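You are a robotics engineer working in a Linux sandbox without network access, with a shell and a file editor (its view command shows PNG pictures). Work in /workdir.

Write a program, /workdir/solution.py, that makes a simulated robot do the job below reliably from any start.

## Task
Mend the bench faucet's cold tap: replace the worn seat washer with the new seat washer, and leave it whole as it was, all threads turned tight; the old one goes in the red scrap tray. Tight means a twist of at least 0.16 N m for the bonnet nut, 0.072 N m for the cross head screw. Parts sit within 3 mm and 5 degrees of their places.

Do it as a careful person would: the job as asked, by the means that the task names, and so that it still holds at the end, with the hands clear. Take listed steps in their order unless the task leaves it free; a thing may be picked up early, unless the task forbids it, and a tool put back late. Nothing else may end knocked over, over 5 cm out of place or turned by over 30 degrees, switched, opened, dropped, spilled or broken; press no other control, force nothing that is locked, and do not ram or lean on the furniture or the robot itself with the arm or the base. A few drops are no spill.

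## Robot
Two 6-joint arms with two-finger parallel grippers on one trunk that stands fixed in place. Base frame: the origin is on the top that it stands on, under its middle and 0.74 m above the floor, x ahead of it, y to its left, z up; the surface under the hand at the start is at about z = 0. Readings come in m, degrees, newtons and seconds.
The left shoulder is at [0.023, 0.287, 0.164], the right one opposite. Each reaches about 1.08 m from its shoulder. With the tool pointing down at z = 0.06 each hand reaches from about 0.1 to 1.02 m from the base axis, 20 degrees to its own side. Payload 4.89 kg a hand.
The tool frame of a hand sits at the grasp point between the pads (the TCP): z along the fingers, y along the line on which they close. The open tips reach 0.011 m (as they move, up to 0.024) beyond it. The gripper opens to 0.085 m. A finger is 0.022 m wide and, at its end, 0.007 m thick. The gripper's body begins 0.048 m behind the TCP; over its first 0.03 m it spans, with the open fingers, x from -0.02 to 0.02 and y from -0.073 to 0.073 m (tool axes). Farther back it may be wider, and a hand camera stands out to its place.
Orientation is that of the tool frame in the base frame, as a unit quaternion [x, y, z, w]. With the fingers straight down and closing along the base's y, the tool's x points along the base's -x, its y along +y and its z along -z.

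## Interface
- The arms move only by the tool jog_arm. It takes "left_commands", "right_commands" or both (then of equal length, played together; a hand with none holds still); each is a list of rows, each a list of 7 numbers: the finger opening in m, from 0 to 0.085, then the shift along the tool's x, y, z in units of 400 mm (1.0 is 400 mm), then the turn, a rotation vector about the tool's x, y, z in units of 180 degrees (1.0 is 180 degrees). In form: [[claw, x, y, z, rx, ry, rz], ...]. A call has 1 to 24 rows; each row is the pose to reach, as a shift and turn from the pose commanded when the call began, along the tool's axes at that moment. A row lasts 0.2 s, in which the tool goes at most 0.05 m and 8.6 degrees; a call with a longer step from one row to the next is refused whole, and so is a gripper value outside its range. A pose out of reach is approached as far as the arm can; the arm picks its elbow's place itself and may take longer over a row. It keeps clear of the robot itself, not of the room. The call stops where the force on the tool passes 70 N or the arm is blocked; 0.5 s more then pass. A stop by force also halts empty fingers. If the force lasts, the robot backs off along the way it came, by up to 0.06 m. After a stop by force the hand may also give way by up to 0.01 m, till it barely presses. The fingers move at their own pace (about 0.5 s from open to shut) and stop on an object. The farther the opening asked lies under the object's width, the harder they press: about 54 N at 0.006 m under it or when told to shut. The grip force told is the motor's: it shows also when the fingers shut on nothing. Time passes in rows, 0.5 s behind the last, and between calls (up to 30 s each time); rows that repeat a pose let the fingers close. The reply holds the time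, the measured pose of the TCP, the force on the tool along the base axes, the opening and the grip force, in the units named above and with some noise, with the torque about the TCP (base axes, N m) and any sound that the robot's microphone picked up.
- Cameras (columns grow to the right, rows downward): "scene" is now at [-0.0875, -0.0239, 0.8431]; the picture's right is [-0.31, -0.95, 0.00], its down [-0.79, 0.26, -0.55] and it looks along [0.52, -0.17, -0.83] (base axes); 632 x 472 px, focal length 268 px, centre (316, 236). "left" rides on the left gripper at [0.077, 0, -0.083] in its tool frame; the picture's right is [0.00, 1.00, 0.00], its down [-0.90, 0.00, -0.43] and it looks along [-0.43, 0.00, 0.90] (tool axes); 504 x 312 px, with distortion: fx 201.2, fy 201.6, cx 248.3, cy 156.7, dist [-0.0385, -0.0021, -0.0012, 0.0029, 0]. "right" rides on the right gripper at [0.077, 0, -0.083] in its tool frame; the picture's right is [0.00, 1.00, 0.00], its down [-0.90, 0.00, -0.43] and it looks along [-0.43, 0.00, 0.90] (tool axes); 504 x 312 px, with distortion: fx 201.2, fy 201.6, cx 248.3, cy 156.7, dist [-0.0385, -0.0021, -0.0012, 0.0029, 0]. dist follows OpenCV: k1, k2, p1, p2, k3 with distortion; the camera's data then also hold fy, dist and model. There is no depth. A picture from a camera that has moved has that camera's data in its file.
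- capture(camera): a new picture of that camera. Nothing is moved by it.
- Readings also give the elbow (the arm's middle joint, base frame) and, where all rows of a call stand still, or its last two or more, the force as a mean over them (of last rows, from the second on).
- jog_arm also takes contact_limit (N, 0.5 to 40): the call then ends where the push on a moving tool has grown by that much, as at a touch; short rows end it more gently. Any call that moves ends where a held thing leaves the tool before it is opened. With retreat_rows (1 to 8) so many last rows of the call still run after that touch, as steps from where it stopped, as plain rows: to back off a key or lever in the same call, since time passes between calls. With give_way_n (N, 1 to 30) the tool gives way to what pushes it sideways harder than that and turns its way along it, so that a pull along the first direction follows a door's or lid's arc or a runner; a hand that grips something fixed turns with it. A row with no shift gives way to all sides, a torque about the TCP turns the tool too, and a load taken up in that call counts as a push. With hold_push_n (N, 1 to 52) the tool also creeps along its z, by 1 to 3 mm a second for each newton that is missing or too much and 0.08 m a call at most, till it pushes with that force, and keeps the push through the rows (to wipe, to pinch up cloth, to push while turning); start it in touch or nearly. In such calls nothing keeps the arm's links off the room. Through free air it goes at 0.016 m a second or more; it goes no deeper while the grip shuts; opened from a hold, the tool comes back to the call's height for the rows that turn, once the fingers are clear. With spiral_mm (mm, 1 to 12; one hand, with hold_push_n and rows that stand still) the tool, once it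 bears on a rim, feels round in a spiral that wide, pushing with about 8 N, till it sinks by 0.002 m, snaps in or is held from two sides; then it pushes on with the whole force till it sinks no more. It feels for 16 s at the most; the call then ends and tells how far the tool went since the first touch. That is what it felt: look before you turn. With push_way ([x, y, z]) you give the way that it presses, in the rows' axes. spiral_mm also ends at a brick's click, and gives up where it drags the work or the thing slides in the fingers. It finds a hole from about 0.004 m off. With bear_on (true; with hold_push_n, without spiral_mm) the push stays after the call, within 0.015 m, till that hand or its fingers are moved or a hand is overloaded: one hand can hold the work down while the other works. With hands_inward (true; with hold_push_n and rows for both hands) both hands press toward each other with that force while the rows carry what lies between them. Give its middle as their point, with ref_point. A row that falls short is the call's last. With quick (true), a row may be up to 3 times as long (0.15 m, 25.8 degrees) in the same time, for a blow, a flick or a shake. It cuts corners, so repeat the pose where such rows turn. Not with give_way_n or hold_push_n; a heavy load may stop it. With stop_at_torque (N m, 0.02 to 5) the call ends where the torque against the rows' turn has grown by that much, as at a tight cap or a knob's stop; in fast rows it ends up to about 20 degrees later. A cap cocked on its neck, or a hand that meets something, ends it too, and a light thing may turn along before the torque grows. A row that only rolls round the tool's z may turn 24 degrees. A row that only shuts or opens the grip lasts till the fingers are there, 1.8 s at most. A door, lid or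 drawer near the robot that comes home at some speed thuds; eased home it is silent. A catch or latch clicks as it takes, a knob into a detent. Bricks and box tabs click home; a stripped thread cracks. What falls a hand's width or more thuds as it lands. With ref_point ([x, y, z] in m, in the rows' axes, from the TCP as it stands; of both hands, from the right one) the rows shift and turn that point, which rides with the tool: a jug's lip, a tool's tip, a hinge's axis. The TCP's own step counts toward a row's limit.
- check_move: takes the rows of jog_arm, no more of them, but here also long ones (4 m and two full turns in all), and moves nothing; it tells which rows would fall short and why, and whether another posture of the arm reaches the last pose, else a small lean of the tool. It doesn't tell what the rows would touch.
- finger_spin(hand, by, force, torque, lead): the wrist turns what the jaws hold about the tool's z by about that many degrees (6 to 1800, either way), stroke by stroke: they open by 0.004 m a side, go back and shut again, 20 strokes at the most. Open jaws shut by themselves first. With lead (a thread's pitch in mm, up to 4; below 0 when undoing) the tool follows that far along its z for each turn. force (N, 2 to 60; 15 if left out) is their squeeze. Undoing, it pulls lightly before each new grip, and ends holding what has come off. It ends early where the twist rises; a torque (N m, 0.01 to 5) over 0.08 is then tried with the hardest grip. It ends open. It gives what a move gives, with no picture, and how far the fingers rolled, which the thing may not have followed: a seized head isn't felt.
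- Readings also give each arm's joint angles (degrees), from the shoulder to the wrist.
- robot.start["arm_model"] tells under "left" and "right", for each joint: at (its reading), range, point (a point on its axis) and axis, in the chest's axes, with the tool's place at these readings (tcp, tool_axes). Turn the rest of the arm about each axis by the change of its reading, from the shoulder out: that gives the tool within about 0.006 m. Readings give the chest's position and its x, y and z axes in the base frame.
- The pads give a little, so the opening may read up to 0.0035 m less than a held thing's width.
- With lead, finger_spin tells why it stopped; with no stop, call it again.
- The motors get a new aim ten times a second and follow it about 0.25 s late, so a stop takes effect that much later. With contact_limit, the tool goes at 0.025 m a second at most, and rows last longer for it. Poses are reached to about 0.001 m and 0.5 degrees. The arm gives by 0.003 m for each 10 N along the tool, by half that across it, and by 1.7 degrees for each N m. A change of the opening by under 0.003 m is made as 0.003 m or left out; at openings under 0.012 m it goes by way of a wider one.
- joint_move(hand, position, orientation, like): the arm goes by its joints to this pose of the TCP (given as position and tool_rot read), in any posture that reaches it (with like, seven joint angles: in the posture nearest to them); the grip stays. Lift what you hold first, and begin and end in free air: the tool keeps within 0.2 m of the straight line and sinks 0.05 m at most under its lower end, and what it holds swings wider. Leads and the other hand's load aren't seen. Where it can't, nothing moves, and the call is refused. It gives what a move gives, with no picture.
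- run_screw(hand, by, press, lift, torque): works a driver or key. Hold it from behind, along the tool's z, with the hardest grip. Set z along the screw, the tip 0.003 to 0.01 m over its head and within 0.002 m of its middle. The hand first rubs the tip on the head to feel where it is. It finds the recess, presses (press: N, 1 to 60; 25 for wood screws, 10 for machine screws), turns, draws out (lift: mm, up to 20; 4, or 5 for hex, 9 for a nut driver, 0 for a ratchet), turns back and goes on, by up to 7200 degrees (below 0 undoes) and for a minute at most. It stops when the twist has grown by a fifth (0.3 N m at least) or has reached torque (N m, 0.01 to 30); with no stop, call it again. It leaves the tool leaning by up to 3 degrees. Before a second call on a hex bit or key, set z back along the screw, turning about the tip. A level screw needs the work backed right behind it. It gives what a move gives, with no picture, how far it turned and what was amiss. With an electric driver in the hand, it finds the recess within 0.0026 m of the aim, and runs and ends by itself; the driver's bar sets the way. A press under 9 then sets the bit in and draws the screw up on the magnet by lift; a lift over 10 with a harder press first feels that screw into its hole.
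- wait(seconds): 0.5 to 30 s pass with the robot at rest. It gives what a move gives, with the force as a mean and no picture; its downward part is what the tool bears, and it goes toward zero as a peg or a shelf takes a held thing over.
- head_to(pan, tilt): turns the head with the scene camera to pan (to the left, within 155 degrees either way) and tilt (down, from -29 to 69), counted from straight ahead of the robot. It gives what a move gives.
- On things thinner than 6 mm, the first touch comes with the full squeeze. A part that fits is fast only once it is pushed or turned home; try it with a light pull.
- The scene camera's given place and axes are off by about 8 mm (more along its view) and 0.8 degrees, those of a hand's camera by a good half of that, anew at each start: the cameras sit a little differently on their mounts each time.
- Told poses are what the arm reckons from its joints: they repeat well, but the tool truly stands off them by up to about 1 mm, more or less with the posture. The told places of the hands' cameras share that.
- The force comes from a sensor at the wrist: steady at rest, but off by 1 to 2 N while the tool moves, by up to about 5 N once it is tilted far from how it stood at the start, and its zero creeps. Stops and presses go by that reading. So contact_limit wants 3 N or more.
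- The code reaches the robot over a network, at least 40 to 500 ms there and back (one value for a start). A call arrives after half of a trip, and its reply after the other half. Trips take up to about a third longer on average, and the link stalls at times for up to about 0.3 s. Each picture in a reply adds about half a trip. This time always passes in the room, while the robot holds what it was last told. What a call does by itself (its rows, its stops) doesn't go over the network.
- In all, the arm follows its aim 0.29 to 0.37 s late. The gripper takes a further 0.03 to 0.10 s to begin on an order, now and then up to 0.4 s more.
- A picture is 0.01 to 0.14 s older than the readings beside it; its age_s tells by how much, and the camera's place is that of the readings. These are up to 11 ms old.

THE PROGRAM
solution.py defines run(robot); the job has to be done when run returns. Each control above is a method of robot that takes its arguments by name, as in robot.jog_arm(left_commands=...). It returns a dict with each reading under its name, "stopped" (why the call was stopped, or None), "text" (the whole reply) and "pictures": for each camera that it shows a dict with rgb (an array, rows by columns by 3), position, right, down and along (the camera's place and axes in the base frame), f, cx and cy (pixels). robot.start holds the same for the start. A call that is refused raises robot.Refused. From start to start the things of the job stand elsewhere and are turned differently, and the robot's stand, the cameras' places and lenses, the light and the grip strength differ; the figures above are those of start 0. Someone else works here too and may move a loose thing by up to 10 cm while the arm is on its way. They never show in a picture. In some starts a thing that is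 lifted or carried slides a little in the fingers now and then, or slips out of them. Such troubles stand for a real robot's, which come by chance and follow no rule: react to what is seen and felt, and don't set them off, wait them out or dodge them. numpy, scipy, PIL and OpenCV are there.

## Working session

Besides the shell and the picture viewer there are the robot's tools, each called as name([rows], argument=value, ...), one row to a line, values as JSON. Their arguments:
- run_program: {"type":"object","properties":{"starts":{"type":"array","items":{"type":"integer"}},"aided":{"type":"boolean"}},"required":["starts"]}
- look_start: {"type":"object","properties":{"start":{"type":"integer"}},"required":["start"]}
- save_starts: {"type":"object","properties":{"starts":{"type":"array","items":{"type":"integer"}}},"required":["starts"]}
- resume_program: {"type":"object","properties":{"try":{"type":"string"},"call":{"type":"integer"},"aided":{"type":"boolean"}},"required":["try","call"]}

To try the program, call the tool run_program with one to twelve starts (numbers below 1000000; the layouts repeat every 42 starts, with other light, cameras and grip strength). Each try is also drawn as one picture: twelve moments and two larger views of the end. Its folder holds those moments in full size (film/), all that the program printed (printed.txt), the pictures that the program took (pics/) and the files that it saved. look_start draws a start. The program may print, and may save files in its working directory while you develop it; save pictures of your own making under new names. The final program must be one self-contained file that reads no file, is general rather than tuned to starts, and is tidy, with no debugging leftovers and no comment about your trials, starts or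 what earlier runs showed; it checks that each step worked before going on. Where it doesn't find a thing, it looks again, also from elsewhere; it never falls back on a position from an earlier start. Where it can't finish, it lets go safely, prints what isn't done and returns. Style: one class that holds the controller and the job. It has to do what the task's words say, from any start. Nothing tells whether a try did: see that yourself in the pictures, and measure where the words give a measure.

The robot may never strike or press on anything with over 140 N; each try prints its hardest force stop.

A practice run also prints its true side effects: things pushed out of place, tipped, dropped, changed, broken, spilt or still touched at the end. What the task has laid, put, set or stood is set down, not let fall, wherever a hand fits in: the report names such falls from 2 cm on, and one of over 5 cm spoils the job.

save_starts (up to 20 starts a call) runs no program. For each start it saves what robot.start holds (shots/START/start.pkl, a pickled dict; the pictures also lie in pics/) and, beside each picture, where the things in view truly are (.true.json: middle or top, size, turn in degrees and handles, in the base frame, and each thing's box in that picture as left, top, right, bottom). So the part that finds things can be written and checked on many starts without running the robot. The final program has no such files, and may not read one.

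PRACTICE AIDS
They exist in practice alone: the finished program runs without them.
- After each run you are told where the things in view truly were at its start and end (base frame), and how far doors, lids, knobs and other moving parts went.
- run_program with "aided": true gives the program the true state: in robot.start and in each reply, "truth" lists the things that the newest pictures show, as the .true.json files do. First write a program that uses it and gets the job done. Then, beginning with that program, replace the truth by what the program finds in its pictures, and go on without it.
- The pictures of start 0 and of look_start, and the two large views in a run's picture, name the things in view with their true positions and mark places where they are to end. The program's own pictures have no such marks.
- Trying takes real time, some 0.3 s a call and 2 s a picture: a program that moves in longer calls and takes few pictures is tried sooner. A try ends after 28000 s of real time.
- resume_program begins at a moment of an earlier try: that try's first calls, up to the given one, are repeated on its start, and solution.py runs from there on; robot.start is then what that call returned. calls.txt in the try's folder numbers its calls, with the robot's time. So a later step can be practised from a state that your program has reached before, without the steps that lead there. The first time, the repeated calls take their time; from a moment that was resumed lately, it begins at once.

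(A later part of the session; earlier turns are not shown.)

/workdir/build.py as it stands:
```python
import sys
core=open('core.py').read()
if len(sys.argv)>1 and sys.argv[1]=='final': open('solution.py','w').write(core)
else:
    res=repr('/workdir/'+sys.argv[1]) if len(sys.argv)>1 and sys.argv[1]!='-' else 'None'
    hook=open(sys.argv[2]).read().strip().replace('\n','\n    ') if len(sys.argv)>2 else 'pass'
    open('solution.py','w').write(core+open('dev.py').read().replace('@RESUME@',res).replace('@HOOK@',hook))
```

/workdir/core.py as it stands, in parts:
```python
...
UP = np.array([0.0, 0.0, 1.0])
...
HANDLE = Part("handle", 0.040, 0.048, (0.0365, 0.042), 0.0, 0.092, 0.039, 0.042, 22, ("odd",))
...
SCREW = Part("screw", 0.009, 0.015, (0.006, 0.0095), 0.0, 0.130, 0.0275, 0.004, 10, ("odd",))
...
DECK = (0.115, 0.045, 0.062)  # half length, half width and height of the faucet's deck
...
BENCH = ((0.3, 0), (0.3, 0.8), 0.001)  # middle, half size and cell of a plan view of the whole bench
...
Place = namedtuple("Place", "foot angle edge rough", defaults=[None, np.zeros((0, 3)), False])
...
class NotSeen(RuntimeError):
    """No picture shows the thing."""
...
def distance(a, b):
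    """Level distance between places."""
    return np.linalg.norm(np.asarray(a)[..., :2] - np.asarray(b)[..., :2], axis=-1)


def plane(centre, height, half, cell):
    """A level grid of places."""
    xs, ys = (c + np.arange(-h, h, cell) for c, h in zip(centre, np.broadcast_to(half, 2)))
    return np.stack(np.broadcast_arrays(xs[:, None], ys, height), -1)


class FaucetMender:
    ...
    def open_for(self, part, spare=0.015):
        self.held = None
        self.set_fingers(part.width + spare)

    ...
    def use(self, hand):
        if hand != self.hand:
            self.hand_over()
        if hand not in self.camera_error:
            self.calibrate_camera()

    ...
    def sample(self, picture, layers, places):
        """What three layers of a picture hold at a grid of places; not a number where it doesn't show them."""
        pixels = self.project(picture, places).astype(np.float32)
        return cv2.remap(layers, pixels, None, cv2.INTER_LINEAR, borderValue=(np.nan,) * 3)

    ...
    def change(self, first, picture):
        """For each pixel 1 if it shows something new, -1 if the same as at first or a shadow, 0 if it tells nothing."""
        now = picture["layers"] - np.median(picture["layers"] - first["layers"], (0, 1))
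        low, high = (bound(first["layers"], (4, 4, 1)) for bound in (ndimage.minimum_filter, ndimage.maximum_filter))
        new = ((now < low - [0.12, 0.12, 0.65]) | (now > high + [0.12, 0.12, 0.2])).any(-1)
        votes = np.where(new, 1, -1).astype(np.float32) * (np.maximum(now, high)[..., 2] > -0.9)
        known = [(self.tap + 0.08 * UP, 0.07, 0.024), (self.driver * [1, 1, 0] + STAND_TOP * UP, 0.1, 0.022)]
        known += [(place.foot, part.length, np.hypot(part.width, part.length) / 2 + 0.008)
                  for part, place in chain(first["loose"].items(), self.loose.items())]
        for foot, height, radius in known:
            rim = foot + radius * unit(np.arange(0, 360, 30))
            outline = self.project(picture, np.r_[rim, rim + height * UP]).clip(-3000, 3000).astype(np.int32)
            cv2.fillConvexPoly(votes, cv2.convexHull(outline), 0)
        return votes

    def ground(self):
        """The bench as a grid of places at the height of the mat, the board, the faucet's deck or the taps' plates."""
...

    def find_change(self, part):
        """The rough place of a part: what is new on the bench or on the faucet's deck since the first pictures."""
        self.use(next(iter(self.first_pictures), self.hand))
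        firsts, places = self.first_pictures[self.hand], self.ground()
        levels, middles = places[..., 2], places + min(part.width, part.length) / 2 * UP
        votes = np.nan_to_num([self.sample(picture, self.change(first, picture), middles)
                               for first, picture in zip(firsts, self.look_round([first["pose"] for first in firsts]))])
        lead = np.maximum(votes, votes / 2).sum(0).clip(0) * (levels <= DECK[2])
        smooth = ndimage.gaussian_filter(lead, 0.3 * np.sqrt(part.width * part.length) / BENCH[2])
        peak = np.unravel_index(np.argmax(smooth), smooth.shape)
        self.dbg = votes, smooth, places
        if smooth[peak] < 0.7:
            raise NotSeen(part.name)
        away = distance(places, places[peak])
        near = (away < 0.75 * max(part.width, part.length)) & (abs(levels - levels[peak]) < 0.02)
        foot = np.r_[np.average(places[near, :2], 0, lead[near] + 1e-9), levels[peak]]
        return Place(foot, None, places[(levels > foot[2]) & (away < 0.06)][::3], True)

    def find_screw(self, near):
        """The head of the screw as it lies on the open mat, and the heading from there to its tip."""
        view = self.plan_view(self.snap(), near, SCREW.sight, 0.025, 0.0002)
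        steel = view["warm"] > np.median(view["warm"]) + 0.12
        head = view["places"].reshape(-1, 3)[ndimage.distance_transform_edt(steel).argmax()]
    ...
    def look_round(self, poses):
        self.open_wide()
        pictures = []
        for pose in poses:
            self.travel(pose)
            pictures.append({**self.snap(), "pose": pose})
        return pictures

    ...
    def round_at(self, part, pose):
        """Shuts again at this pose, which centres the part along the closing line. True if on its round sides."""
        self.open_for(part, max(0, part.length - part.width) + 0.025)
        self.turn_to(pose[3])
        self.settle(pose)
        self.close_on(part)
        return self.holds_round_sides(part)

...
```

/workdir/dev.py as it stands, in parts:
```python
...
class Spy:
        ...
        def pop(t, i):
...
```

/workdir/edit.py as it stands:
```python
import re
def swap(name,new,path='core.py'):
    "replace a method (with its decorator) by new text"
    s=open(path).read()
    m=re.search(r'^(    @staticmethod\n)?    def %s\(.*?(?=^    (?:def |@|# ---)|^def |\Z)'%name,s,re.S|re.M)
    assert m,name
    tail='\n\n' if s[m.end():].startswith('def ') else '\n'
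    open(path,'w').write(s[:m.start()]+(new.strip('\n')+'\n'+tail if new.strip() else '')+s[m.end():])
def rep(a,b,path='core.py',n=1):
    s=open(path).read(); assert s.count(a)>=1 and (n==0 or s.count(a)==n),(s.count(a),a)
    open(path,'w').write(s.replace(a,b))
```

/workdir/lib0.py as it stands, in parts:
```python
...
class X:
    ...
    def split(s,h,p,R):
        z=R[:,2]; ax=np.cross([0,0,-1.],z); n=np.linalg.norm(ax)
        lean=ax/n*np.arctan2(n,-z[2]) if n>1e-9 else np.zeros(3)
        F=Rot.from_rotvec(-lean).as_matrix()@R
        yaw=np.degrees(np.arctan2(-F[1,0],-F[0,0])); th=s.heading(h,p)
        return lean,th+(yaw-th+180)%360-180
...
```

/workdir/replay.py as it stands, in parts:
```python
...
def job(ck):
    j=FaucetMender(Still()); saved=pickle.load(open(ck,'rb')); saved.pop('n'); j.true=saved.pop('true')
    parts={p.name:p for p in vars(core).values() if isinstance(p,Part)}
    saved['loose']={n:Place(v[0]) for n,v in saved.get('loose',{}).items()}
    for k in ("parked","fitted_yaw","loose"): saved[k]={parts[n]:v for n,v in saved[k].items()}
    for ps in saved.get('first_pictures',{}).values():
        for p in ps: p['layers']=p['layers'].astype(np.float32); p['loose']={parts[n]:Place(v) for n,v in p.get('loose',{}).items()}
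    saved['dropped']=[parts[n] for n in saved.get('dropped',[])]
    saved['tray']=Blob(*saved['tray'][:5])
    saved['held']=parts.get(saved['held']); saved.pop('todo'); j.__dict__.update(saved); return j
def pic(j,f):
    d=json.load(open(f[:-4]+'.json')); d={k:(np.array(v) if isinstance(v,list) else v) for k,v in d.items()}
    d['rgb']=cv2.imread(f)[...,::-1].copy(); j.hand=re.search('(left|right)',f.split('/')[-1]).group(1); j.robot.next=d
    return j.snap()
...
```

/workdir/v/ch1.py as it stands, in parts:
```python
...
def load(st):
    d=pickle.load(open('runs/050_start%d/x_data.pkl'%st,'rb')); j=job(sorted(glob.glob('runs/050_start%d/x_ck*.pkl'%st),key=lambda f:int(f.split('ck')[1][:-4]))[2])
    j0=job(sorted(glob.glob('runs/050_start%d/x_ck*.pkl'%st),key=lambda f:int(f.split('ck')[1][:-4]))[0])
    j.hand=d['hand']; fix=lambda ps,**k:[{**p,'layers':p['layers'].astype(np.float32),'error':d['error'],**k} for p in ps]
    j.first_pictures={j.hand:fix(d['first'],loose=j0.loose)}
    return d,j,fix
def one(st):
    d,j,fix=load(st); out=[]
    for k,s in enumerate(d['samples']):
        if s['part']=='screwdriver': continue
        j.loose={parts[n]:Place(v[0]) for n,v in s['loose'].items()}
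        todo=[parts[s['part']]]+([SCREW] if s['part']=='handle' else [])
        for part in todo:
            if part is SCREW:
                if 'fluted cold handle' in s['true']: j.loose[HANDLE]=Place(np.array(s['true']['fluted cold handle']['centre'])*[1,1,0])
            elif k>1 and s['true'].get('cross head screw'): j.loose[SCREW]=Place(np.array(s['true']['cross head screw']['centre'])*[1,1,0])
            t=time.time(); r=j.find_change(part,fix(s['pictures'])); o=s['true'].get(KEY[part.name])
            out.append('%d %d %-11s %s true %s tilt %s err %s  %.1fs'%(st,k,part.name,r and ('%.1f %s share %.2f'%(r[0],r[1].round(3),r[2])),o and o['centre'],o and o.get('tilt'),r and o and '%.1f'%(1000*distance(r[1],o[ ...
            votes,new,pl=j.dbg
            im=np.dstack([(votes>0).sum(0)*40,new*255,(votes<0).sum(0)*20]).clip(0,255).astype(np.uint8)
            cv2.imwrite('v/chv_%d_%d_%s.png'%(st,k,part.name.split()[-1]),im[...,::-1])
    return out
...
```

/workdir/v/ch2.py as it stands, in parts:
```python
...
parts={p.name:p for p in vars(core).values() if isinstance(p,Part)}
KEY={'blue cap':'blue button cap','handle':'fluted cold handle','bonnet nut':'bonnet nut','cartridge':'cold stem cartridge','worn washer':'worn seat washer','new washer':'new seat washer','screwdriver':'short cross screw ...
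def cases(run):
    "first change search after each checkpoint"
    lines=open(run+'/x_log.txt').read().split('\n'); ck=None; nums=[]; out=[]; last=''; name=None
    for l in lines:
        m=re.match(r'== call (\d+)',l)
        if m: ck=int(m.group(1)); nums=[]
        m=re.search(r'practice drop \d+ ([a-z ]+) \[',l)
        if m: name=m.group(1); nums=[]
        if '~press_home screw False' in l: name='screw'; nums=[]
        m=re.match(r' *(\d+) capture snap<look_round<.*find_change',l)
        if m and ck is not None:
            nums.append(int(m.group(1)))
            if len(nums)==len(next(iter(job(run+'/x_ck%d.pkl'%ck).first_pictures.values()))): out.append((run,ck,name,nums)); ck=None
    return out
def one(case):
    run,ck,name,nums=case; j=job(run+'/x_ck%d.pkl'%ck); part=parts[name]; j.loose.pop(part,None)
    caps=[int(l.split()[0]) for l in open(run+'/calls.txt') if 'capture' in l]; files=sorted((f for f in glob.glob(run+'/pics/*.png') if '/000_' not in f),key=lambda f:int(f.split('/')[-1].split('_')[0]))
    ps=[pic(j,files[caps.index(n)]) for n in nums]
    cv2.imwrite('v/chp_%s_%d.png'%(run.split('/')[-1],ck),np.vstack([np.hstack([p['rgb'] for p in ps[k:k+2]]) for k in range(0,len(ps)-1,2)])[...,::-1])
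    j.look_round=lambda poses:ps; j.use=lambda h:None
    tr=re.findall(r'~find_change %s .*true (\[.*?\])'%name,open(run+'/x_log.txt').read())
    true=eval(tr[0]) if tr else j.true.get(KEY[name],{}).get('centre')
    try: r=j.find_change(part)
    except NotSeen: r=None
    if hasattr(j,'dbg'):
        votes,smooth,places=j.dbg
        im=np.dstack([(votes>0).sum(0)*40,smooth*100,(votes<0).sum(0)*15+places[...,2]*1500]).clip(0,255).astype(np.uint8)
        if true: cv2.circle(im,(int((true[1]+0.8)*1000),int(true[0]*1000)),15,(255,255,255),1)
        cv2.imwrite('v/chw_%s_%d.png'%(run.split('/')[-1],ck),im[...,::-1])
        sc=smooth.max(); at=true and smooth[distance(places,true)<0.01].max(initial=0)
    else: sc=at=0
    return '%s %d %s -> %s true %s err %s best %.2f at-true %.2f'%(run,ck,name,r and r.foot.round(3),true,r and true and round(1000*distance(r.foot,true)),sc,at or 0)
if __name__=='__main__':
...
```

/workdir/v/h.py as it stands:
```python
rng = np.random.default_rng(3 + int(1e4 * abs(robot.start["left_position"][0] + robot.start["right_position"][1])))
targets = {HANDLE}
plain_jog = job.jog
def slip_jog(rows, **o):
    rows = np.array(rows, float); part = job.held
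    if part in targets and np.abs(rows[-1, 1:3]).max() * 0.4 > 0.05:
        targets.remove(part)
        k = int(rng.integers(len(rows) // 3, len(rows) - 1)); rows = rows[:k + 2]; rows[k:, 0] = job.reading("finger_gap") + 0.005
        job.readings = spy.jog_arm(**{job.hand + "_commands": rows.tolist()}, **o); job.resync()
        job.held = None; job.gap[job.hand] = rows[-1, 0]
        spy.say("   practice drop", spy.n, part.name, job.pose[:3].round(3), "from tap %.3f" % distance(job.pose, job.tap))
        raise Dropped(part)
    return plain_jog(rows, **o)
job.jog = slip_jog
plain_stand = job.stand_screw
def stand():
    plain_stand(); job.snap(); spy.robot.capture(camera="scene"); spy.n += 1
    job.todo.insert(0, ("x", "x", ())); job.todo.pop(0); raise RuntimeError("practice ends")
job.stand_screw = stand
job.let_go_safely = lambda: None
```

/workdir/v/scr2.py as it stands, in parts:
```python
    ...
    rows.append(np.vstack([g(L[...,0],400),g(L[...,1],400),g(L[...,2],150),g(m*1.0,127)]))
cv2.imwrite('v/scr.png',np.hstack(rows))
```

```bash
cd /workdir && cat > v/e3.py <<'EOF'
import sys; sys.path.insert(0,'.')
from edit import *
rep("self.open_for(part, max(0, part.length - part.width) + 0.025)","self.open_for(part, np.hypot(part.width, part.length) - part.width + 0.022)")
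swap('find_change','''
    def find_change(self, part):
        """The rough place of a part: a patch of its size that is new on the bench or deck since the first pictures."""
        self.use(next(iter(self.first_pictures), self.hand))
        firsts, places = self.first_pictures[self.hand], self.ground()
        levels, middles = places[..., 2], places + min(part.width, part.length) / 2 * UP
        votes = np.nan_to_num([self.sample(picture, self.change(first, picture), middles)
                               for first, picture in zip(firsts, self.look_round([first["pose"] for first in firsts]))])
        lead = np.maximum(votes, votes / 2).sum(0).clip(0) * (levels <= DECK[2]) * (distance(places, self.tap) < 0.45)
        smooth = ndimage.gaussian_filter(lead, 0.3 * np.sqrt(part.width * part.length) / BENCH[2])
        self.dbg = votes, smooth, places
        peaks = np.argwhere((smooth > 0.6) & (smooth == ndimage.maximum_filter(smooth, 41)))
        for peak in sorted(map(tuple, peaks), key=lambda peak: -smooth[peak]):
            away = distance(places, places[peak])
            near = away < 0.8 * max(part.width, part.length)
            self.dbg2.append((smooth[peak].round(1), (smooth[~near & ndimage.binary_dilation(near)].max() / smooth[peak]).round(2)))
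            if smooth[~near & ndimage.binary_dilation(near)].max() < 0.55 * smooth[peak]:
                near &= abs(levels - levels[peak]) < 0.02
                foot = np.r_[np.average(places[near, :2], 0, lead[near] + 1e-9), levels[peak]]
                return Place(foot, None, places[(levels > foot[2]) & (away < 0.06)][::3], True)
        raise NotSeen(part.name)
''')
s=open('v/ch2.py').read()
s=s.replace("    try: r=j.find_change","    j.dbg2=[]\n    try: r=j.find_change").replace("at-true %.2f'%(","at-true %.2f %s'%(").replace("sc,at or 0)","sc,at or 0,[tuple(map(float,np.round(x,2))) for x in j.dbg2])")
open('v/ch2.py','w').write(s)
s=open('v/ch1.py').read()
a=s.index("            t=time.time(); r="); b=s.index("    return out")
s=s[:a]+'''            j.dbg2=[]; j.use=lambda h:None; j.look_round=lambda poses:fix(s['pictures']); o=s['true'].get(KEY[part.name]); j.loose.pop(part,None)
            try: r=j.find_change(part)
            except NotSeen: r=None
            if o and o['centre'][2]<0.1: out.append('%d %d %-11s %s true %s tilt %s err %s %s'%(st,k,part.name,r and r.foot.round(3),o and o['centre'],o and o.get('tilt'),r and o and '%.1f'%(1000*distance(r.foot,o['centre'])),[(round(float(a),1),round(float(b),2)) for a,b in j.dbg2]))
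'''+s[b:]
open('v/ch1.py','w').write(s)
s=open('replay.py').read()
s=s.replace("p['loose']={parts[n]:Place(v) for n,v in p.get('loose',{}).items()}","p['loose']={parts[n]:Place(v) for n,v in p.get('loose',{}).items() if isinstance(n,str)}")
open('replay.py','w').write(s)
EOF
python v/e3.py; python v/ch2.py '052_*' | cut -c1-220; python v/ch1.py | cut -c1-170
```

```text
runs/052_start0 302 handle -> [ 0.014 -0.147  0.   ] true [-0.006, -0.151, 0.02] err 20 best 3.30 at-true 3.30 [(3.299999952316284, 0.3700000047683716)]
runs/052_start0 696 screw -> None true None err None best 0.11 at-true 0.00 []
runs/052_start1 236 handle -> [ 0.32  -0.133  0.   ] true [0.325, -0.131, 0.024] err 5 best 3.54 at-true 3.54 [(3.5, 0.07000000029802322)]
runs/052_start1 673 screw -> None true [0.425, -0.162, 0.066] err None best 0.07 at-true 0.00 []
runs/052_start2 241 handle -> [ 0.307 -0.31   0.   ] true [0.304, -0.308, 0.02] err 4 best 5.39 at-true 5.39 [(5.400000095367432, 0.3799999952316284)]
runs/052_start2 584 screw -> [ 0.346 -0.5    0.   ] true [0.235, -0.294, 0.004] err 233 best 4.52 at-true 0.96 [(4.5, 0.9200000166893005), (2.9000000953674316, 0.8500000238418579), (2.200000047683716, 0.5400000214576721)
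runs/052_start3 236 handle -> [ 0.301 -0.364  0.   ] true [0.3, -0.364, 0.02] err 1 best 5.94 at-true 5.94 [(5.900000095367432, 0.27000001072883606)]
runs/052_start3 865 screw -> [ 0.504 -0.477  0.   ] true [0.501, -0.481, 0.004] err 5 best 6.00 at-true 0.89 [(6.0, 0.8399999737739563), (0.8999999761581421, 0.03999999910593033)]
runs/052_start4 243 handle -> [0.245 0.046 0.   ] true [0.242, 0.039, 0.02] err 7 best 6.44 at-true 6.44 [(6.400000095367432, 0.1899999976158142)]
runs/052_start5 225 handle -> [ 0.21  -0.242  0.   ] true [0.21, -0.24, 0.02] err 2 best 3.22 at-true 3.22 [(3.200000047683716, 0.3100000023841858)]
runs/052_start5 586 screw -> None true [0.083, -0.337, 0.004] err None best 0.20 at-true 0.20 []
64 0 blue cap    [ 0.244 -0.267  0.   ] true [0.245, -0.264, 0.007] tilt 180 err 2.9 [(5.7, 0.19)]
64 1 handle      [ 0.497 -0.453  0.   ] true [0.493, -0.445, 0.02] tilt 90 err 9.2 [(3.2, 0.36)]
64 1 screw       [ 0.448 -0.034  0.   ] true [0.447, -0.034, 0.004] tilt 77 err 1.5 [(1.2, 0.06)]
64 2 bonnet nut  None true [0.375, -0.191, 0.075] tilt 0 err None [(4.1, 0.66)]
64 3 cartridge   [ 0.429 -0.182  0.   ] true [0.429, -0.121, 0.009] tilt 103 err 60.5 [(5.1, 0.05)]
64 4 worn washer None true [0.356, -0.165, 0.068] tilt 0 err None [(6.0, 0.94)]
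65 0 blue cap    [0.417 0.088 0.   ] true [0.417, 0.088, 0.007] tilt 180 err 0.5 [(7.7, 0.23)]
65 1 handle      [ 0.348 -0.016  0.062] true [0.343, -0.015, 0.086] tilt 0 err 5.0 [(1.6, 0.1)]
65 2 bonnet nut  [ 0.275 -0.019  0.062] true [0.271, -0.02, 0.075] tilt 0 err 4.3 [(4.5, 0.32)]
65 3 cartridge   [ 0.226 -0.089  0.   ] true [0.227, -0.09, 0.021] tilt 0 err 1.6 [(3.4, 0.01)]
65 4 worn washer [0.381 0.037 0.   ] true [0.381, 0.036, 0.007] tilt 90 err 0.5 [(6.3, 0.27)]
67 0 blue cap    [0.008 0.345 0.   ] true [0.008, 0.346, 0.011] tilt 90 err 1.4 [(3.7, 0.27)]
68 0 blue cap    [ 0.284 -0.152  0.062] true [0.284, -0.15, 0.069] tilt 0 err 1.7 [(5.6, 0.17)]
68 2 bonnet nut  [ 0.093 -0.291  0.   ] true [0.241, -0.156, 0.099] tilt 0 err 200.5 [(5.6, 0.4)]
69 0 blue cap    [ 0.475 -0.171  0.   ] true [0.472, -0.171, 0.011] tilt 90 err 2.8 [(5.8, 0.3)]
69 1 handle      [ 0.44  -0.186  0.   ] true [0.443, -0.177, 0.02] tilt 90 err 10.1 [(2.2, 0.37)]
69 1 screw       [0.395 0.023 0.   ] true [0.391, 0.024, 0.004] tilt 77 err 4.0 [(0.9, 0.01)]
69 2 bonnet nut  None true [0.026, 0.138, 0.014] tilt 90 err None [(1.1, 0.89)]
69 3 cartridge   [ 0.217 -0.172  0.062] true [0.22, -0.169, 0.071] tilt 103 err 4.3 [(1.7, 0.11)]
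69 4 worn washer [ 0.306 -0.164  0.062] true [0.219, -0.182, 0.069] tilt 90 err 89.1 [(7.8, 0.9), (1.1, 0.3)]
70 0 blue cap    None true [0.387, -0.154, 0.019] tilt 180 err None []
70 1 handle      [ 0.489 -0.033  0.   ] true [0.49, -0.036, 0.02] tilt 90 err 2.9 [(4.1, 0.19)]
70 1 screw       None true [0.488, -0.01, 0.004] tilt 76 err None []
70 2 bonnet nut  [ 0.441 -0.147  0.   ] true [0.439, -0.148, 0.013] tilt 180 err 2.2 [(4.6, 0.31)]
70 3 cartridge   [ 0.448 -0.206  0.   ] true [0.447, -0.206, 0.021] tilt 0 err 1.2 [(2.7, 0.01)]
70 4 worn washer [ 0.465 -0.165  0.   ] true [0.458, -0.163, 0.007] tilt 90 err 7.5 [(0.8, 0.1)]
71 0 blue cap    [ 0.266 -0.149  0.062] true [0.266, -0.147, 0.069] tilt 0 err 1.6 [(4.0, 0.14)]
71 1 handle      [ 0.179 -0.181  0.   ] true [0.179, -0.181, 0.02] tilt 90 err 0.5 [(4.1, 0.23)]
71 1 screw       [ 0.264 -0.153  0.062] true [0.105, -0.028, 0.004] tilt 77 err 202.8 [(2.8, 0.33)]
71 2 bonnet nut  [ 0.325 -0.218  0.   ] true [0.325, -0.216, 0.013] tilt 180 err 1.6 [(5.4, 0.27)]
71 3 cartridge   [ 0.48  -0.015  0.   ] true [0.479, -0.017, 0.009] tilt 103 err 1.8 [(2.8, 0.25)]
71 4 worn washer [ 0.352 -0.04   0.   ] true [0.352, -0.04, 0.006] tilt 0 err 0.7 [(4.9, 0.29)]
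72 0 blue cap    [ 0.166 -0.264  0.   ] true [0.166, -0.262, 0.007] tilt 0 err 1.6 [(4.4, 0.33)]
72 3 cartridge   [ 0.462 -0.244  0.   ] true [0.457, -0.311, 0.009] tilt 103 err 66.9 [(4.5, 0.07)]
72 4 worn washer [ 0.306 -0.206  0.062] true [0.355, -0.296, 0.068] tilt 0 err 102.5 [(5.9, 0.82), (4.4, 0.29)]
73 0 blue cap    [ 0.364 -0.153  0.   ] true [0.367, -0.151, 0.007] tilt 180 err 3.5 [(5.9, 0.32)]
74 0 blue cap    [ 0.51  -0.047  0.   ] true [0.507, -0.044, 0.011] tilt 90 err 4.8 [(1.8, 0.41)]
74 1 handle      [0.289 0.064 0.062] true [0.287, 0.065, 0.086] tilt 0 err 2.1 [(0.8, 0.27)]
74 2 bonnet nut  [ 0.006 -0.076  0.   ] true [-0.009, -0.079, 0.013] tilt 180 err 15.7 [(3.7, 0.19)]
74 3 cartridge   [0.203 0.111 0.   ] true [0.199, 0.112, 0.009] tilt 103 err 4.1 [(4.8, 0.14)]
74 4 worn washer [0.352 0.136 0.062] true [0.325, 0.215, 0.019] tilt 90 err 83.9 [(1.9, 0.44)]
```

```bash
cd /workdir && cat > v/e4.py <<'EOF'
import sys; sys.path.insert(0,'.')
from edit import *
swap('find_change','''
    def find_change(self, part):
        """The rough place of a part: what is new on the bench or the deck since the first pictures.

        The screw shows less than any thing that was only nudged, so for it just a small, lone patch counts.
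        """
        self.use(next(iter(self.first_pictures), self.hand))
        firsts, places = self.first_pictures[self.hand], self.ground()
        levels, middles = places[..., 2], places + min(part.width, part.length) / 2 * UP
        pictures = self.look_round([first["pose"] for first in firsts])
        votes = np.nan_to_num([self.sample(picture, self.change(first, picture), middles)
                               for first, picture in zip(firsts, pictures)])
        lead = np.maximum(votes, votes / 2).sum(0).clip(0) * (levels <= DECK[2]) * (distance(places, self.tap) < 0.45)
        smooth = ndimage.gaussian_filter(lead, 0.3 * np.sqrt(part.width * part.length) / BENCH[2])
        peaks = np.argwhere((smooth > 0.6) & (smooth == ndimage.maximum_filter(smooth, 41)))
        for peak in sorted(map(tuple, peaks), key=lambda peak: -smooth[peak]):
            away = distance(places, places[peak])
            near = away < 0.8 * max(part.width, part.length)
            if part is not SCREW or smooth[~near & (away < 0.03)].max() < 0.3 * smooth[peak]:
                near &= abs(levels - levels[peak]) < 0.02
                foot = np.r_[np.average(places[near, :2], 0, lead[near] + 1e-9), levels[peak]]
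                return Place(foot, None, places[(levels > foot[2]) & (away < 0.06)][::3], True)
        raise NotSeen(part.name)
''')
EOF
python v/e4.py; python v/ch2.py '052_*' | cut -c1-120 | grep screw; python build.py runs/052_start3/x_ck865.pkl v/h.py
```

```text
runs/052_start0 696 screw -> None true None err None best 0.00 at-true 0.00 []
runs/052_start1 673 screw -> None true [0.425, -0.162, 0.066] err None best 0.00 at-true 0.00 []
runs/052_start2 584 screw -> [ 0.23  -0.295  0.   ] true [0.235, -0.294, 0.004] err 5 best 0.00 at-true 0.00 []
runs/052_start3 865 screw -> [ 0.504 -0.477  0.   ] true [0.501, -0.481, 0.004] err 5 best 0.00 at-true 0.00 []
runs/052_start5 586 screw -> None true [0.083, -0.337, 0.004] err None best 0.00 at-true 0.00 []
```

resume_program(try="052_start3", call=865, aided=true)

```text
start 3: the program ran to its end; ended at 1496 s after 30 calls; force stops 0; side effects: none; picture: runs/053_start3/film.png
truly, at the start (base frame, m): bench faucet middle [0.232, -0.174, 0.077], turned -128.0 degrees; fluted cold handle middle [0.224, -0.231, 0.116], turned -128.0 degrees; blue button cap middle [0.224, -0.231, 0.144], turned -128.0 degrees; faucet leaflet middle [0.525, -0.143, 0.133], turned -90.0 degrees; short cross screwdriver middle [0.32, 0.138, 0.086], turned -89.0 degrees
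truly, at the end (base frame, m): bench faucet middle [0.232, -0.174, 0.077], turned -128.0 degrees; fluted cold handle middle [0.224, -0.232, 0.116], turned -129.0 degrees; worn seat washer middle [0.216, -0.444, 0.01], turned -165.0 degrees; scrap top [0.213, -0.446, 0.004], turned -88.0 degrees; red scrap tray middle [0.213, -0.446, 0.011], turned -88.0 degrees; faucet leaflet middle [0.525, -0.143, 0.133], turned -90.0 degrees; short cross screwdriver middle [0.321, 0.138, 0.086], turned -89.0 degrees; faucet parts board middle [0.26, 0.156, 0.03], turned -90.0 degrees
Stopped: the screw is not to be seen. Not done: see the screw into the handle; tighten the screw; fit the cap; clear the hand.
```

```bash
cd /workdir && cut -c1-150 runs/053_start3/x_log.txt | tail -32; ls runs/053_start3/pics; python - <<'EOF'
import sys; sys.path.insert(0,'.')
from replay import *
j=job('runs/052_start3/x_ck865.pkl'); print(j.first_pictures.keys(), j.worker, j.true['cross head screw'])
files=sorted((f for f in glob.glob('runs/053_start3/pics/*.png') if '/000_' not in f),key=lambda f:int(f.split('/')[-1].split('_')[0]))
ps=[pic(j,f) for f in files[-8:]]
firsts=j.first_pictures[j.hand]
pl=plane((0.501,-0.481),0.004,0.03,0.0003); rows=[]
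for a,b in zip(firsts,ps):
    v=j.sample(b,j.change(a,b),pl)[:200,:200]; L=j.sample(b,b['layers'],pl)[:200,:200]
    rows.append(np.vstack([np.nan_to_num(128+100*v),np.nan_to_num(128+400*L[...,0]),np.nan_to_num(128+150*L[...,2])]).clip(0,255))
cv2.imwrite('v/scr.png',np.hstack(rows).astype(np.uint8))
EOF
```

```text
866 1458.7 r   223.2  -231.6  208.7   52.1   0.0 F   0.8  -0.2  -1.0 Tz -0.02 g 17.5  0N move<travel<hover_over_tap<replace_screw  
867 1460.3 r   223.2  -231.6  208.7   52.1   0.0 F   0.7  -0.2  -0.8 Tz -0.03 g 23.5  0N set_fingers<open_for<press_home<replace_screw  
868 1461.8 r   223.3  -231.4  182.9   52.1   0.0 F   0.7   0.3  -0.6 Tz  0.01 g 23.5  0N move<press_home<replace_screw  
869 1463.6 r   223.3  -231.4  182.9   52.1   0.0 F   0.7   0.3  -0.7 Tz  0.01 g  0.0 32N set_fingers<press_home<replace_screw  
870 1464.8 r   223.2  -231.4  183.8   52.1   0.0 F   0.4   0.5  -0.4 Tz  0.00 g  0.0 32N move<settle<touch_down<press_home<replace_screw  
871 1466.8 r   223.1  -231.2  164.1   52.1   0.0 F   1.4   0.1  -0.3 Tz  0.00 g  0.0 32N feel<touch_down<press_home<replace_screw  
872 1468.1 r   222.9  -231.1  176.4   52.1   0.0 F   0.3   0.7  -1.7 Tz -0.03 g  0.0 32N move<rise<press_home<replace_screw  
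   ~press_home screw False -5.3
873 1470.8 r   223.0  -231.0  176.2  142.3  -0.1 F   0.6   0.2  -1.4 Tz -0.03 g 85.3  0N roll<turn_to<travel<look_round<find_change<replace_screw  
874 1472.6 r   228.1  -232.5  330.1  142.3  -0.1 F   1.0   0.5  -1.1 Tz -0.04 g 85.3  0N move<travel<look_round<find_change<replace_screw  
875 capture snap<look_round<find_change<replace_screw
876 1474.9 r   228.1  -232.5  329.9   52.5  -0.1 F   1.2   0.6  -1.1 Tz -0.03 g 85.3  0N roll<turn_to<travel<look_round<find_change<replace_screw  
877 1476.2 r   228.1  -232.5  329.9   52.6  -0.1 F   1.0   0.4  -0.9 Tz -0.02 g 85.3  0N move<travel<look_round<find_change<replace_screw  
878 capture snap<look_round<find_change<replace_screw
879 1478.5 r   228.1  -232.6  329.8  -37.6  -0.1 F   0.2   0.7  -0.4 Tz -0.03 g 85.3  0N roll<turn_to<travel<look_round<find_change<replace_screw  
880 1479.7 r   228.1  -232.6  329.8  -37.6  -0.1 F   0.2   0.6  -0.4 Tz -0.03 g 85.3  0N move<travel<look_round<find_change<replace_screw  
881 capture snap<look_round<find_change<replace_screw
882 1482.0 r   227.7  -232.3  329.7 -127.6  -0.2 F   0.9   0.4  -1.2 Tz -0.02 g 85.3  0N roll<turn_to<travel<look_round<find_change<replace_screw  
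883 1483.2 r   227.7  -232.3  329.7 -127.6  -0.2 F   1.1   0.5  -1.5 Tz -0.03 g 85.3  0N move<travel<look_round<find_change<replace_screw  
884 capture snap<look_round<find_change<replace_screw
885 1485.1 r   228.2  -232.1  230.3 -127.6  -0.2 F   0.7   0.3  -0.5 Tz  0.00 g 85.3  0N move<travel<look_round<find_change<replace_screw  
886 capture snap<look_round<find_change<replace_screw
887 1487.4 r   228.2  -232.0  230.4  -37.9  -0.1 F  -0.3  -0.1  -0.8 Tz -0.02 g 85.3  0N roll<turn_to<travel<look_round<find_change<replace_screw  
888 1488.6 r   228.2  -232.0  230.4  -38.0  -0.1 F  -0.1   0.0  -0.7 Tz -0.02 g 85.3  0N move<travel<look_round<find_change<replace_screw  
889 capture snap<look_round<find_change<replace_screw
890 1490.9 r   228.2  -231.9  230.2   52.3  -0.2 F   0.3  -0.2  -0.7 Tz  0.00 g 85.3  0N roll<turn_to<travel<look_round<find_change<replace_screw  
891 1492.2 r   228.1  -231.9  230.2   52.3  -0.1 F   0.4  -0.4  -0.4 Tz  0.00 g 85.3  0N move<travel<look_round<find_change<replace_screw  
892 capture snap<look_round<find_change<replace_screw
893 1494.4 r   228.2  -231.8  230.1  142.6  -0.2 F   0.0   0.2  -0.9 Tz -0.01 g 85.3  0N roll<turn_to<travel<look_round<find_change<replace_screw  
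894 1495.7 r   228.2  -231.8  230.1  142.4  -0.2 F   0.0   0.1  -1.1 Tz -0.01 g 85.3  0N move<travel<look_round<find_change<replace_screw  
895 capture snap<look_round<find_change<replace_screw
941_right.json
941_right.png
944_right.json
944_right.png
947_right.json
947_right.png
950_right.json
950_right.png
952_right.json
952_right.png
955_right.json
955_right.png
958_right.json
958_right.png
961_right.json
961_right.png
dict_keys(['right']) right {'name': 'cross head screw', 'centre': [0.501, -0.481, 0.004], 'size': [0.009, 0.009, 0.015], 'yaw': -126.0, 'tilt': 77, 'foot_top_z': [-0.004, 0.011]}
```

View /workdir/v/scr.png

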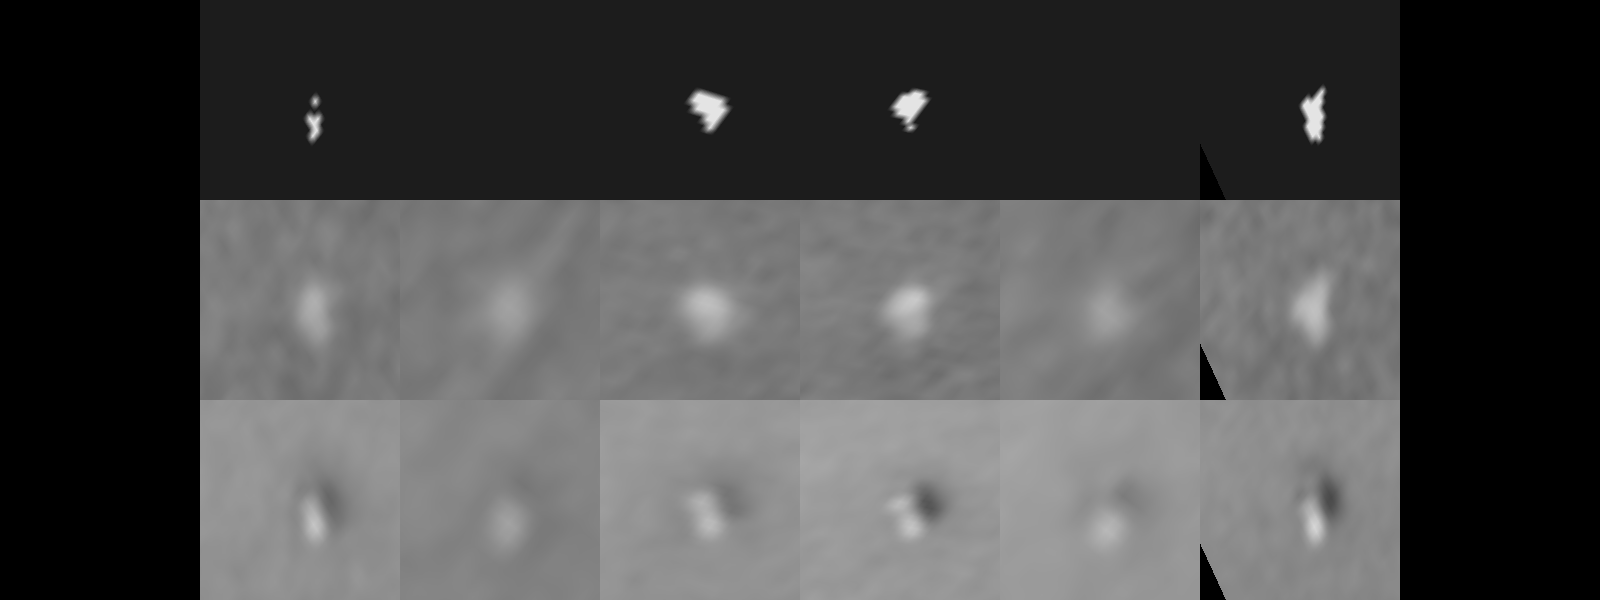

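```bash
cd /workdir && cat > v/ch3.py <<'EOF'
import sys; sys.path.insert(0,'.'); sys.path.insert(0,'v')
from replay import *
import ch1,ch2
from multiprocessing import Pool
def getcases():
    out=[]
    for run,ck,true in [('052_start0',696,None),('052_start1',673,(.425,-.162)),('052_start2',584,(.235,-.294)),('052_start3',865,(.501,-.481)),('052_start5',586,(.083,-.337))]:
        run='runs/'+run; nums=[c for c in ch2.cases(run) if c[1]==ck][0][3]; j=job(run+'/x_ck%d.pkl'%ck)
        caps=[int(l.split()[0]) for l in open(run+'/calls.txt') if 'capture' in l]; files=sorted((f for f in glob.glob(run+'/pics/*.png') if '/000_' not in f),key=lambda f:int(f.split('/')[-1].split('_')[0]))
        out.append((run,j,[pic(j,files[caps.index(n)]) for n in nums],true))
    j=job('runs/052_start3/x_ck865.pkl'); files=sorted(glob.glob('runs/053_start3/pics/*.png')); out.append(('053',j,[pic(j,f) for f in files[-8:]],(.501,-.481)))
    for st in (64,69,71):
        d,j,fix=ch1.load(st); s=d['samples'][1]; j.loose={ch1.parts[n]:Place(v[0]) for n,v in s['loose'].items()}
        j.loose[HANDLE]=Place(np.array(s['true']['fluted cold handle']['centre'])*[1,1,0])
        out.append((st,j,fix(s['pictures']),s['true']['cross head screw']['centre'][:2]))
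    return out
def change(self,first,picture,c,lo,hi):
    now = picture["layers"] - np.median(picture["layers"] - first["layers"], (0, 1))
    low, high = (bound(first["layers"], (4, 4, 1)) for bound in (ndimage.minimum_filter, ndimage.maximum_filter))
    new = ((now < low - [c, c, lo]) | (now > high + [c, c, hi])).any(-1)
    return np.where(new,1,-1).astype(np.float32)*(self.change(first,picture)!=0)
def one(k):
    name,j,ps,true=CS[k]; firsts=j.first_pictures[j.hand]; places=j.ground(); levels=places[...,2]; row=[]
    for c,lo,hi in P:
        votes=np.nan_to_num([j.sample(p,change(j,f,p,c,lo,hi),places+0.0045*UP) for f,p in zip(firsts,ps)])
        lead=np.maximum(votes,votes/2).sum(0).clip(0)*(levels<=DECK[2])*(distance(places,j.tap)<0.45)
        smooth=ndimage.gaussian_filter(lead,3.5); at=0; false=0
        for peak in map(tuple,np.argwhere((smooth>0.1)&(smooth==ndimage.maximum_filter(smooth,41)))):
            away=distance(places,places[peak]); lone=smooth[(away>0.012)&(away<0.03)].max()<0.3*smooth[peak]
            if true and distance(places[peak],true)<0.012: at=max(at,smooth[peak]) if lone else -smooth[peak]
            elif lone: false=max(false,smooth[peak])
        row.append('%4.1f/%3.1f'%(at,false))
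    return str(name)[-10:].ljust(11)+'  '.join(row)
P=[(0.12,0.65,0.2),(0.09,0.65,0.15),(0.07,0.65,0.12),(0.07,0.4,0.12),(0.055,0.3,0.1),(0.07,0.25,0.2)]
CS=getcases(); print(P)
for r in Pool(2).map(one,range(len(CS))): print(r)
EOF
time python v/ch3.py
```

```text
[(0.12, 0.65, 0.2), (0.09, 0.65, 0.15), (0.07, 0.65, 0.12), (0.07, 0.4, 0.12), (0.055, 0.3, 0.1), (0.07, 0.25, 0.2)]
052_start0  0.0/0.0   0.0/0.0   0.0/0.2   0.0/0.2   0.0/0.2   0.0/0.2
052_start1  0.0/0.0   0.0/0.2   0.0/0.3   0.9/0.3   1.9/0.3   2.3/0.3
052_start2  0.9/0.0   2.3/0.0   3.4/0.2   3.6/0.2   4.3/0.2   4.0/0.2
052_start3  0.9/0.4   2.1/0.6   3.0/0.5   3.1/0.5   4.0/0.9   2.9/0.4
052_start5  0.2/0.0   1.4/0.0   2.3/0.0   2.3/0.0   2.7/0.0   2.4/0.0
053         0.6/0.2   1.8/0.0   3.1/0.0   3.1/0.0   4.0/0.2   3.0/0.2
64          1.2/0.0   2.5/0.0   3.3/0.0   3.3/0.0   3.9/0.1   3.3/0.4
69          0.9/0.0   1.1/0.0   1.4/0.9   1.4/0.9   1.6/2.6   1.1/0.0
71          0.0/0.0   0.1/0.0   0.1/0.2   0.1/0.2   0.2/0.7   0.2/0.2
real	0m26.209s
user	0m44.287s
sys	0m3.551s
```

```bash
cd /workdir && python v/ch1.py | awk '{print $1,$2,$3,$(NF-1)}' > v/a.txt; sed -i 's/low - \[0.12, 0.12, 0.65\]) | (now > high + \[0.12, 0.12, 0.2\])/low - [0.07, 0.07, 0.3]) | (now > high + [0.07, 0.07, 0.17])/' core.py; python v/ch1.py | awk '{print $(NF-1)}' > v/b.txt; paste v/a.txt v/b.txt | column -c 160; python v/ch2.py '052_*' | cut -c1-110
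```

```text
runs/052_start0 302 handle -> [ 0.016 -0.145  0.   ] true [-0.006, -0.151, 0.02] err 23 best 0.00 at-true 0.00
runs/052_start0 696 screw -> None true None err None best 0.00 at-true 0.00 []
runs/052_start1 236 handle -> [ 0.325 -0.132  0.   ] true [0.325, -0.131, 0.024] err 1 best 0.00 at-true 0.00 
runs/052_start1 673 screw -> [ 0.424 -0.161  0.062] true [0.425, -0.162, 0.066] err 1 best 0.00 at-true 0.00 [
runs/052_start2 241 handle -> [ 0.31  -0.302  0.   ] true [0.304, -0.308, 0.02] err 8 best 0.00 at-true 0.00 [
runs/052_start2 584 screw -> [ 0.232 -0.293  0.   ] true [0.235, -0.294, 0.004] err 3 best 0.00 at-true 0.00 [
runs/052_start3 236 handle -> [ 0.302 -0.36   0.   ] true [0.3, -0.364, 0.02] err 4 best 0.00 at-true 0.00 []
runs/052_start3 865 screw -> [ 0.504 -0.478  0.   ] true [0.501, -0.481, 0.004] err 5 best 0.00 at-true 0.00 [
runs/052_start4 243 handle -> [0.249 0.047 0.   ] true [0.242, 0.039, 0.02] err 10 best 0.00 at-true 0.00 []
runs/052_start5 225 handle -> [ 0.211 -0.237  0.   ] true [0.21, -0.24, 0.02] err 3 best 0.00 at-true 0.00 []
runs/052_start5 586 screw -> [ 0.082 -0.332  0.   ] true [0.083, -0.337, 0.004] err 5 best 0.00 at-true 0.00 [bash: column: command not found
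```

```bash
cd /workdir && paste v/a.txt v/b.txt | paste - - - ; python build.py runs/052_start3/x_ck865.pkl v/h.py
```

```text
64 0 blue 2.9	2.6	64 1 handle 9.2	5.3	64 1 screw 1.5	0.2
64 2 bonnet 3.9	4.0	64 3 cartridge 60.5	60.2	64 4 worn 76.9	76.9
65 0 blue 0.5	0.5	65 1 handle 5.0	2.8	65 2 bonnet 4.3	5.7
65 3 cartridge 1.6	4.5	65 4 worn 0.5	0.5	67 0 blue 1.4	2.5
68 0 blue 1.7	1.2	68 2 bonnet 200.5	198.7	69 0 blue 2.8	3.0
69 1 handle 10.1	9.9	69 1 screw 4.0	3.9	69 2 bonnet 5.4	6.7
69 3 cartridge 4.3	3.9	69 4 worn 96.4	97.0	70 0 blue None	10.3
70 1 handle 2.9	2.5	70 1 screw None	None	70 2 bonnet 2.2	1.5
70 3 cartridge 1.2	0.9	70 4 worn 7.5	8.0	71 0 blue 1.6	1.4
71 1 handle 0.5	9.0	71 1 screw None	None	71 2 bonnet 1.6	1.0
71 3 cartridge 1.8	1.4	71 4 worn 0.7	0.7	72 0 blue 1.6	1.6
72 3 cartridge 66.9	73.5	72 4 worn 120.0	119.9	73 0 blue 3.5	3.5
74 0 blue 4.8	4.3	74 1 handle 2.1	6.4	74 2 bonnet 15.7	18.0
74 3 cartridge 4.1	6.2	74 4 worn 83.9	84.2	
```

resume_program(try="052_start3", call=865, aided=true)

```text
start 3: the program ran to its end; ended at 1574 s after 83 calls; force stops 0; side effects: bf screw is still touched; picture: runs/054_start3/film.png
truly, at the start (base frame, m): bench faucet middle [0.232, -0.174, 0.077], turned -128.0 degrees; fluted cold handle middle [0.224, -0.231, 0.116], turned -128.0 degrees; blue button cap middle [0.224, -0.231, 0.144], turned -128.0 degrees; faucet leaflet middle [0.525, -0.143, 0.133], turned -90.0 degrees; short cross screwdriver middle [0.32, 0.138, 0.086], turned -89.0 degrees
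truly, at the end (base frame, m): bench faucet middle [0.232, -0.174, 0.077], turned -128.0 degrees; fluted cold handle middle [0.224, -0.232, 0.116], turned -129.0 degrees; blue button cap middle [0.412, -0.332, 0.007], turned -108.0 degrees; cold stem cartridge middle [0.223, -0.231, 0.114], turned -129.0 degrees; cross head screw middle [0.224, -0.231, 0.172], turned -6.0 degrees; worn seat washer middle [0.216, -0.444, 0.01], turned -165.0 degrees; scrap top [0.213, -0.446, 0.004], turned -88.0 degrees; red scrap tray middle [0.213, -0.446, 0.011], turned -88.0 degrees; faucet leaflet middle [0.525, -0.143, 0.133], turned -90.0 degrees; short cross screwdriver middle [0.321, 0.138, 0.086], turned -89.0 degrees; faucet parts board middle [0.26, 0.156, 0.03], turned -90.0 degrees
Stopped: practice ends. Not done: see the screw into the handle; tighten the screw; fit the cap; clear the hand.
```

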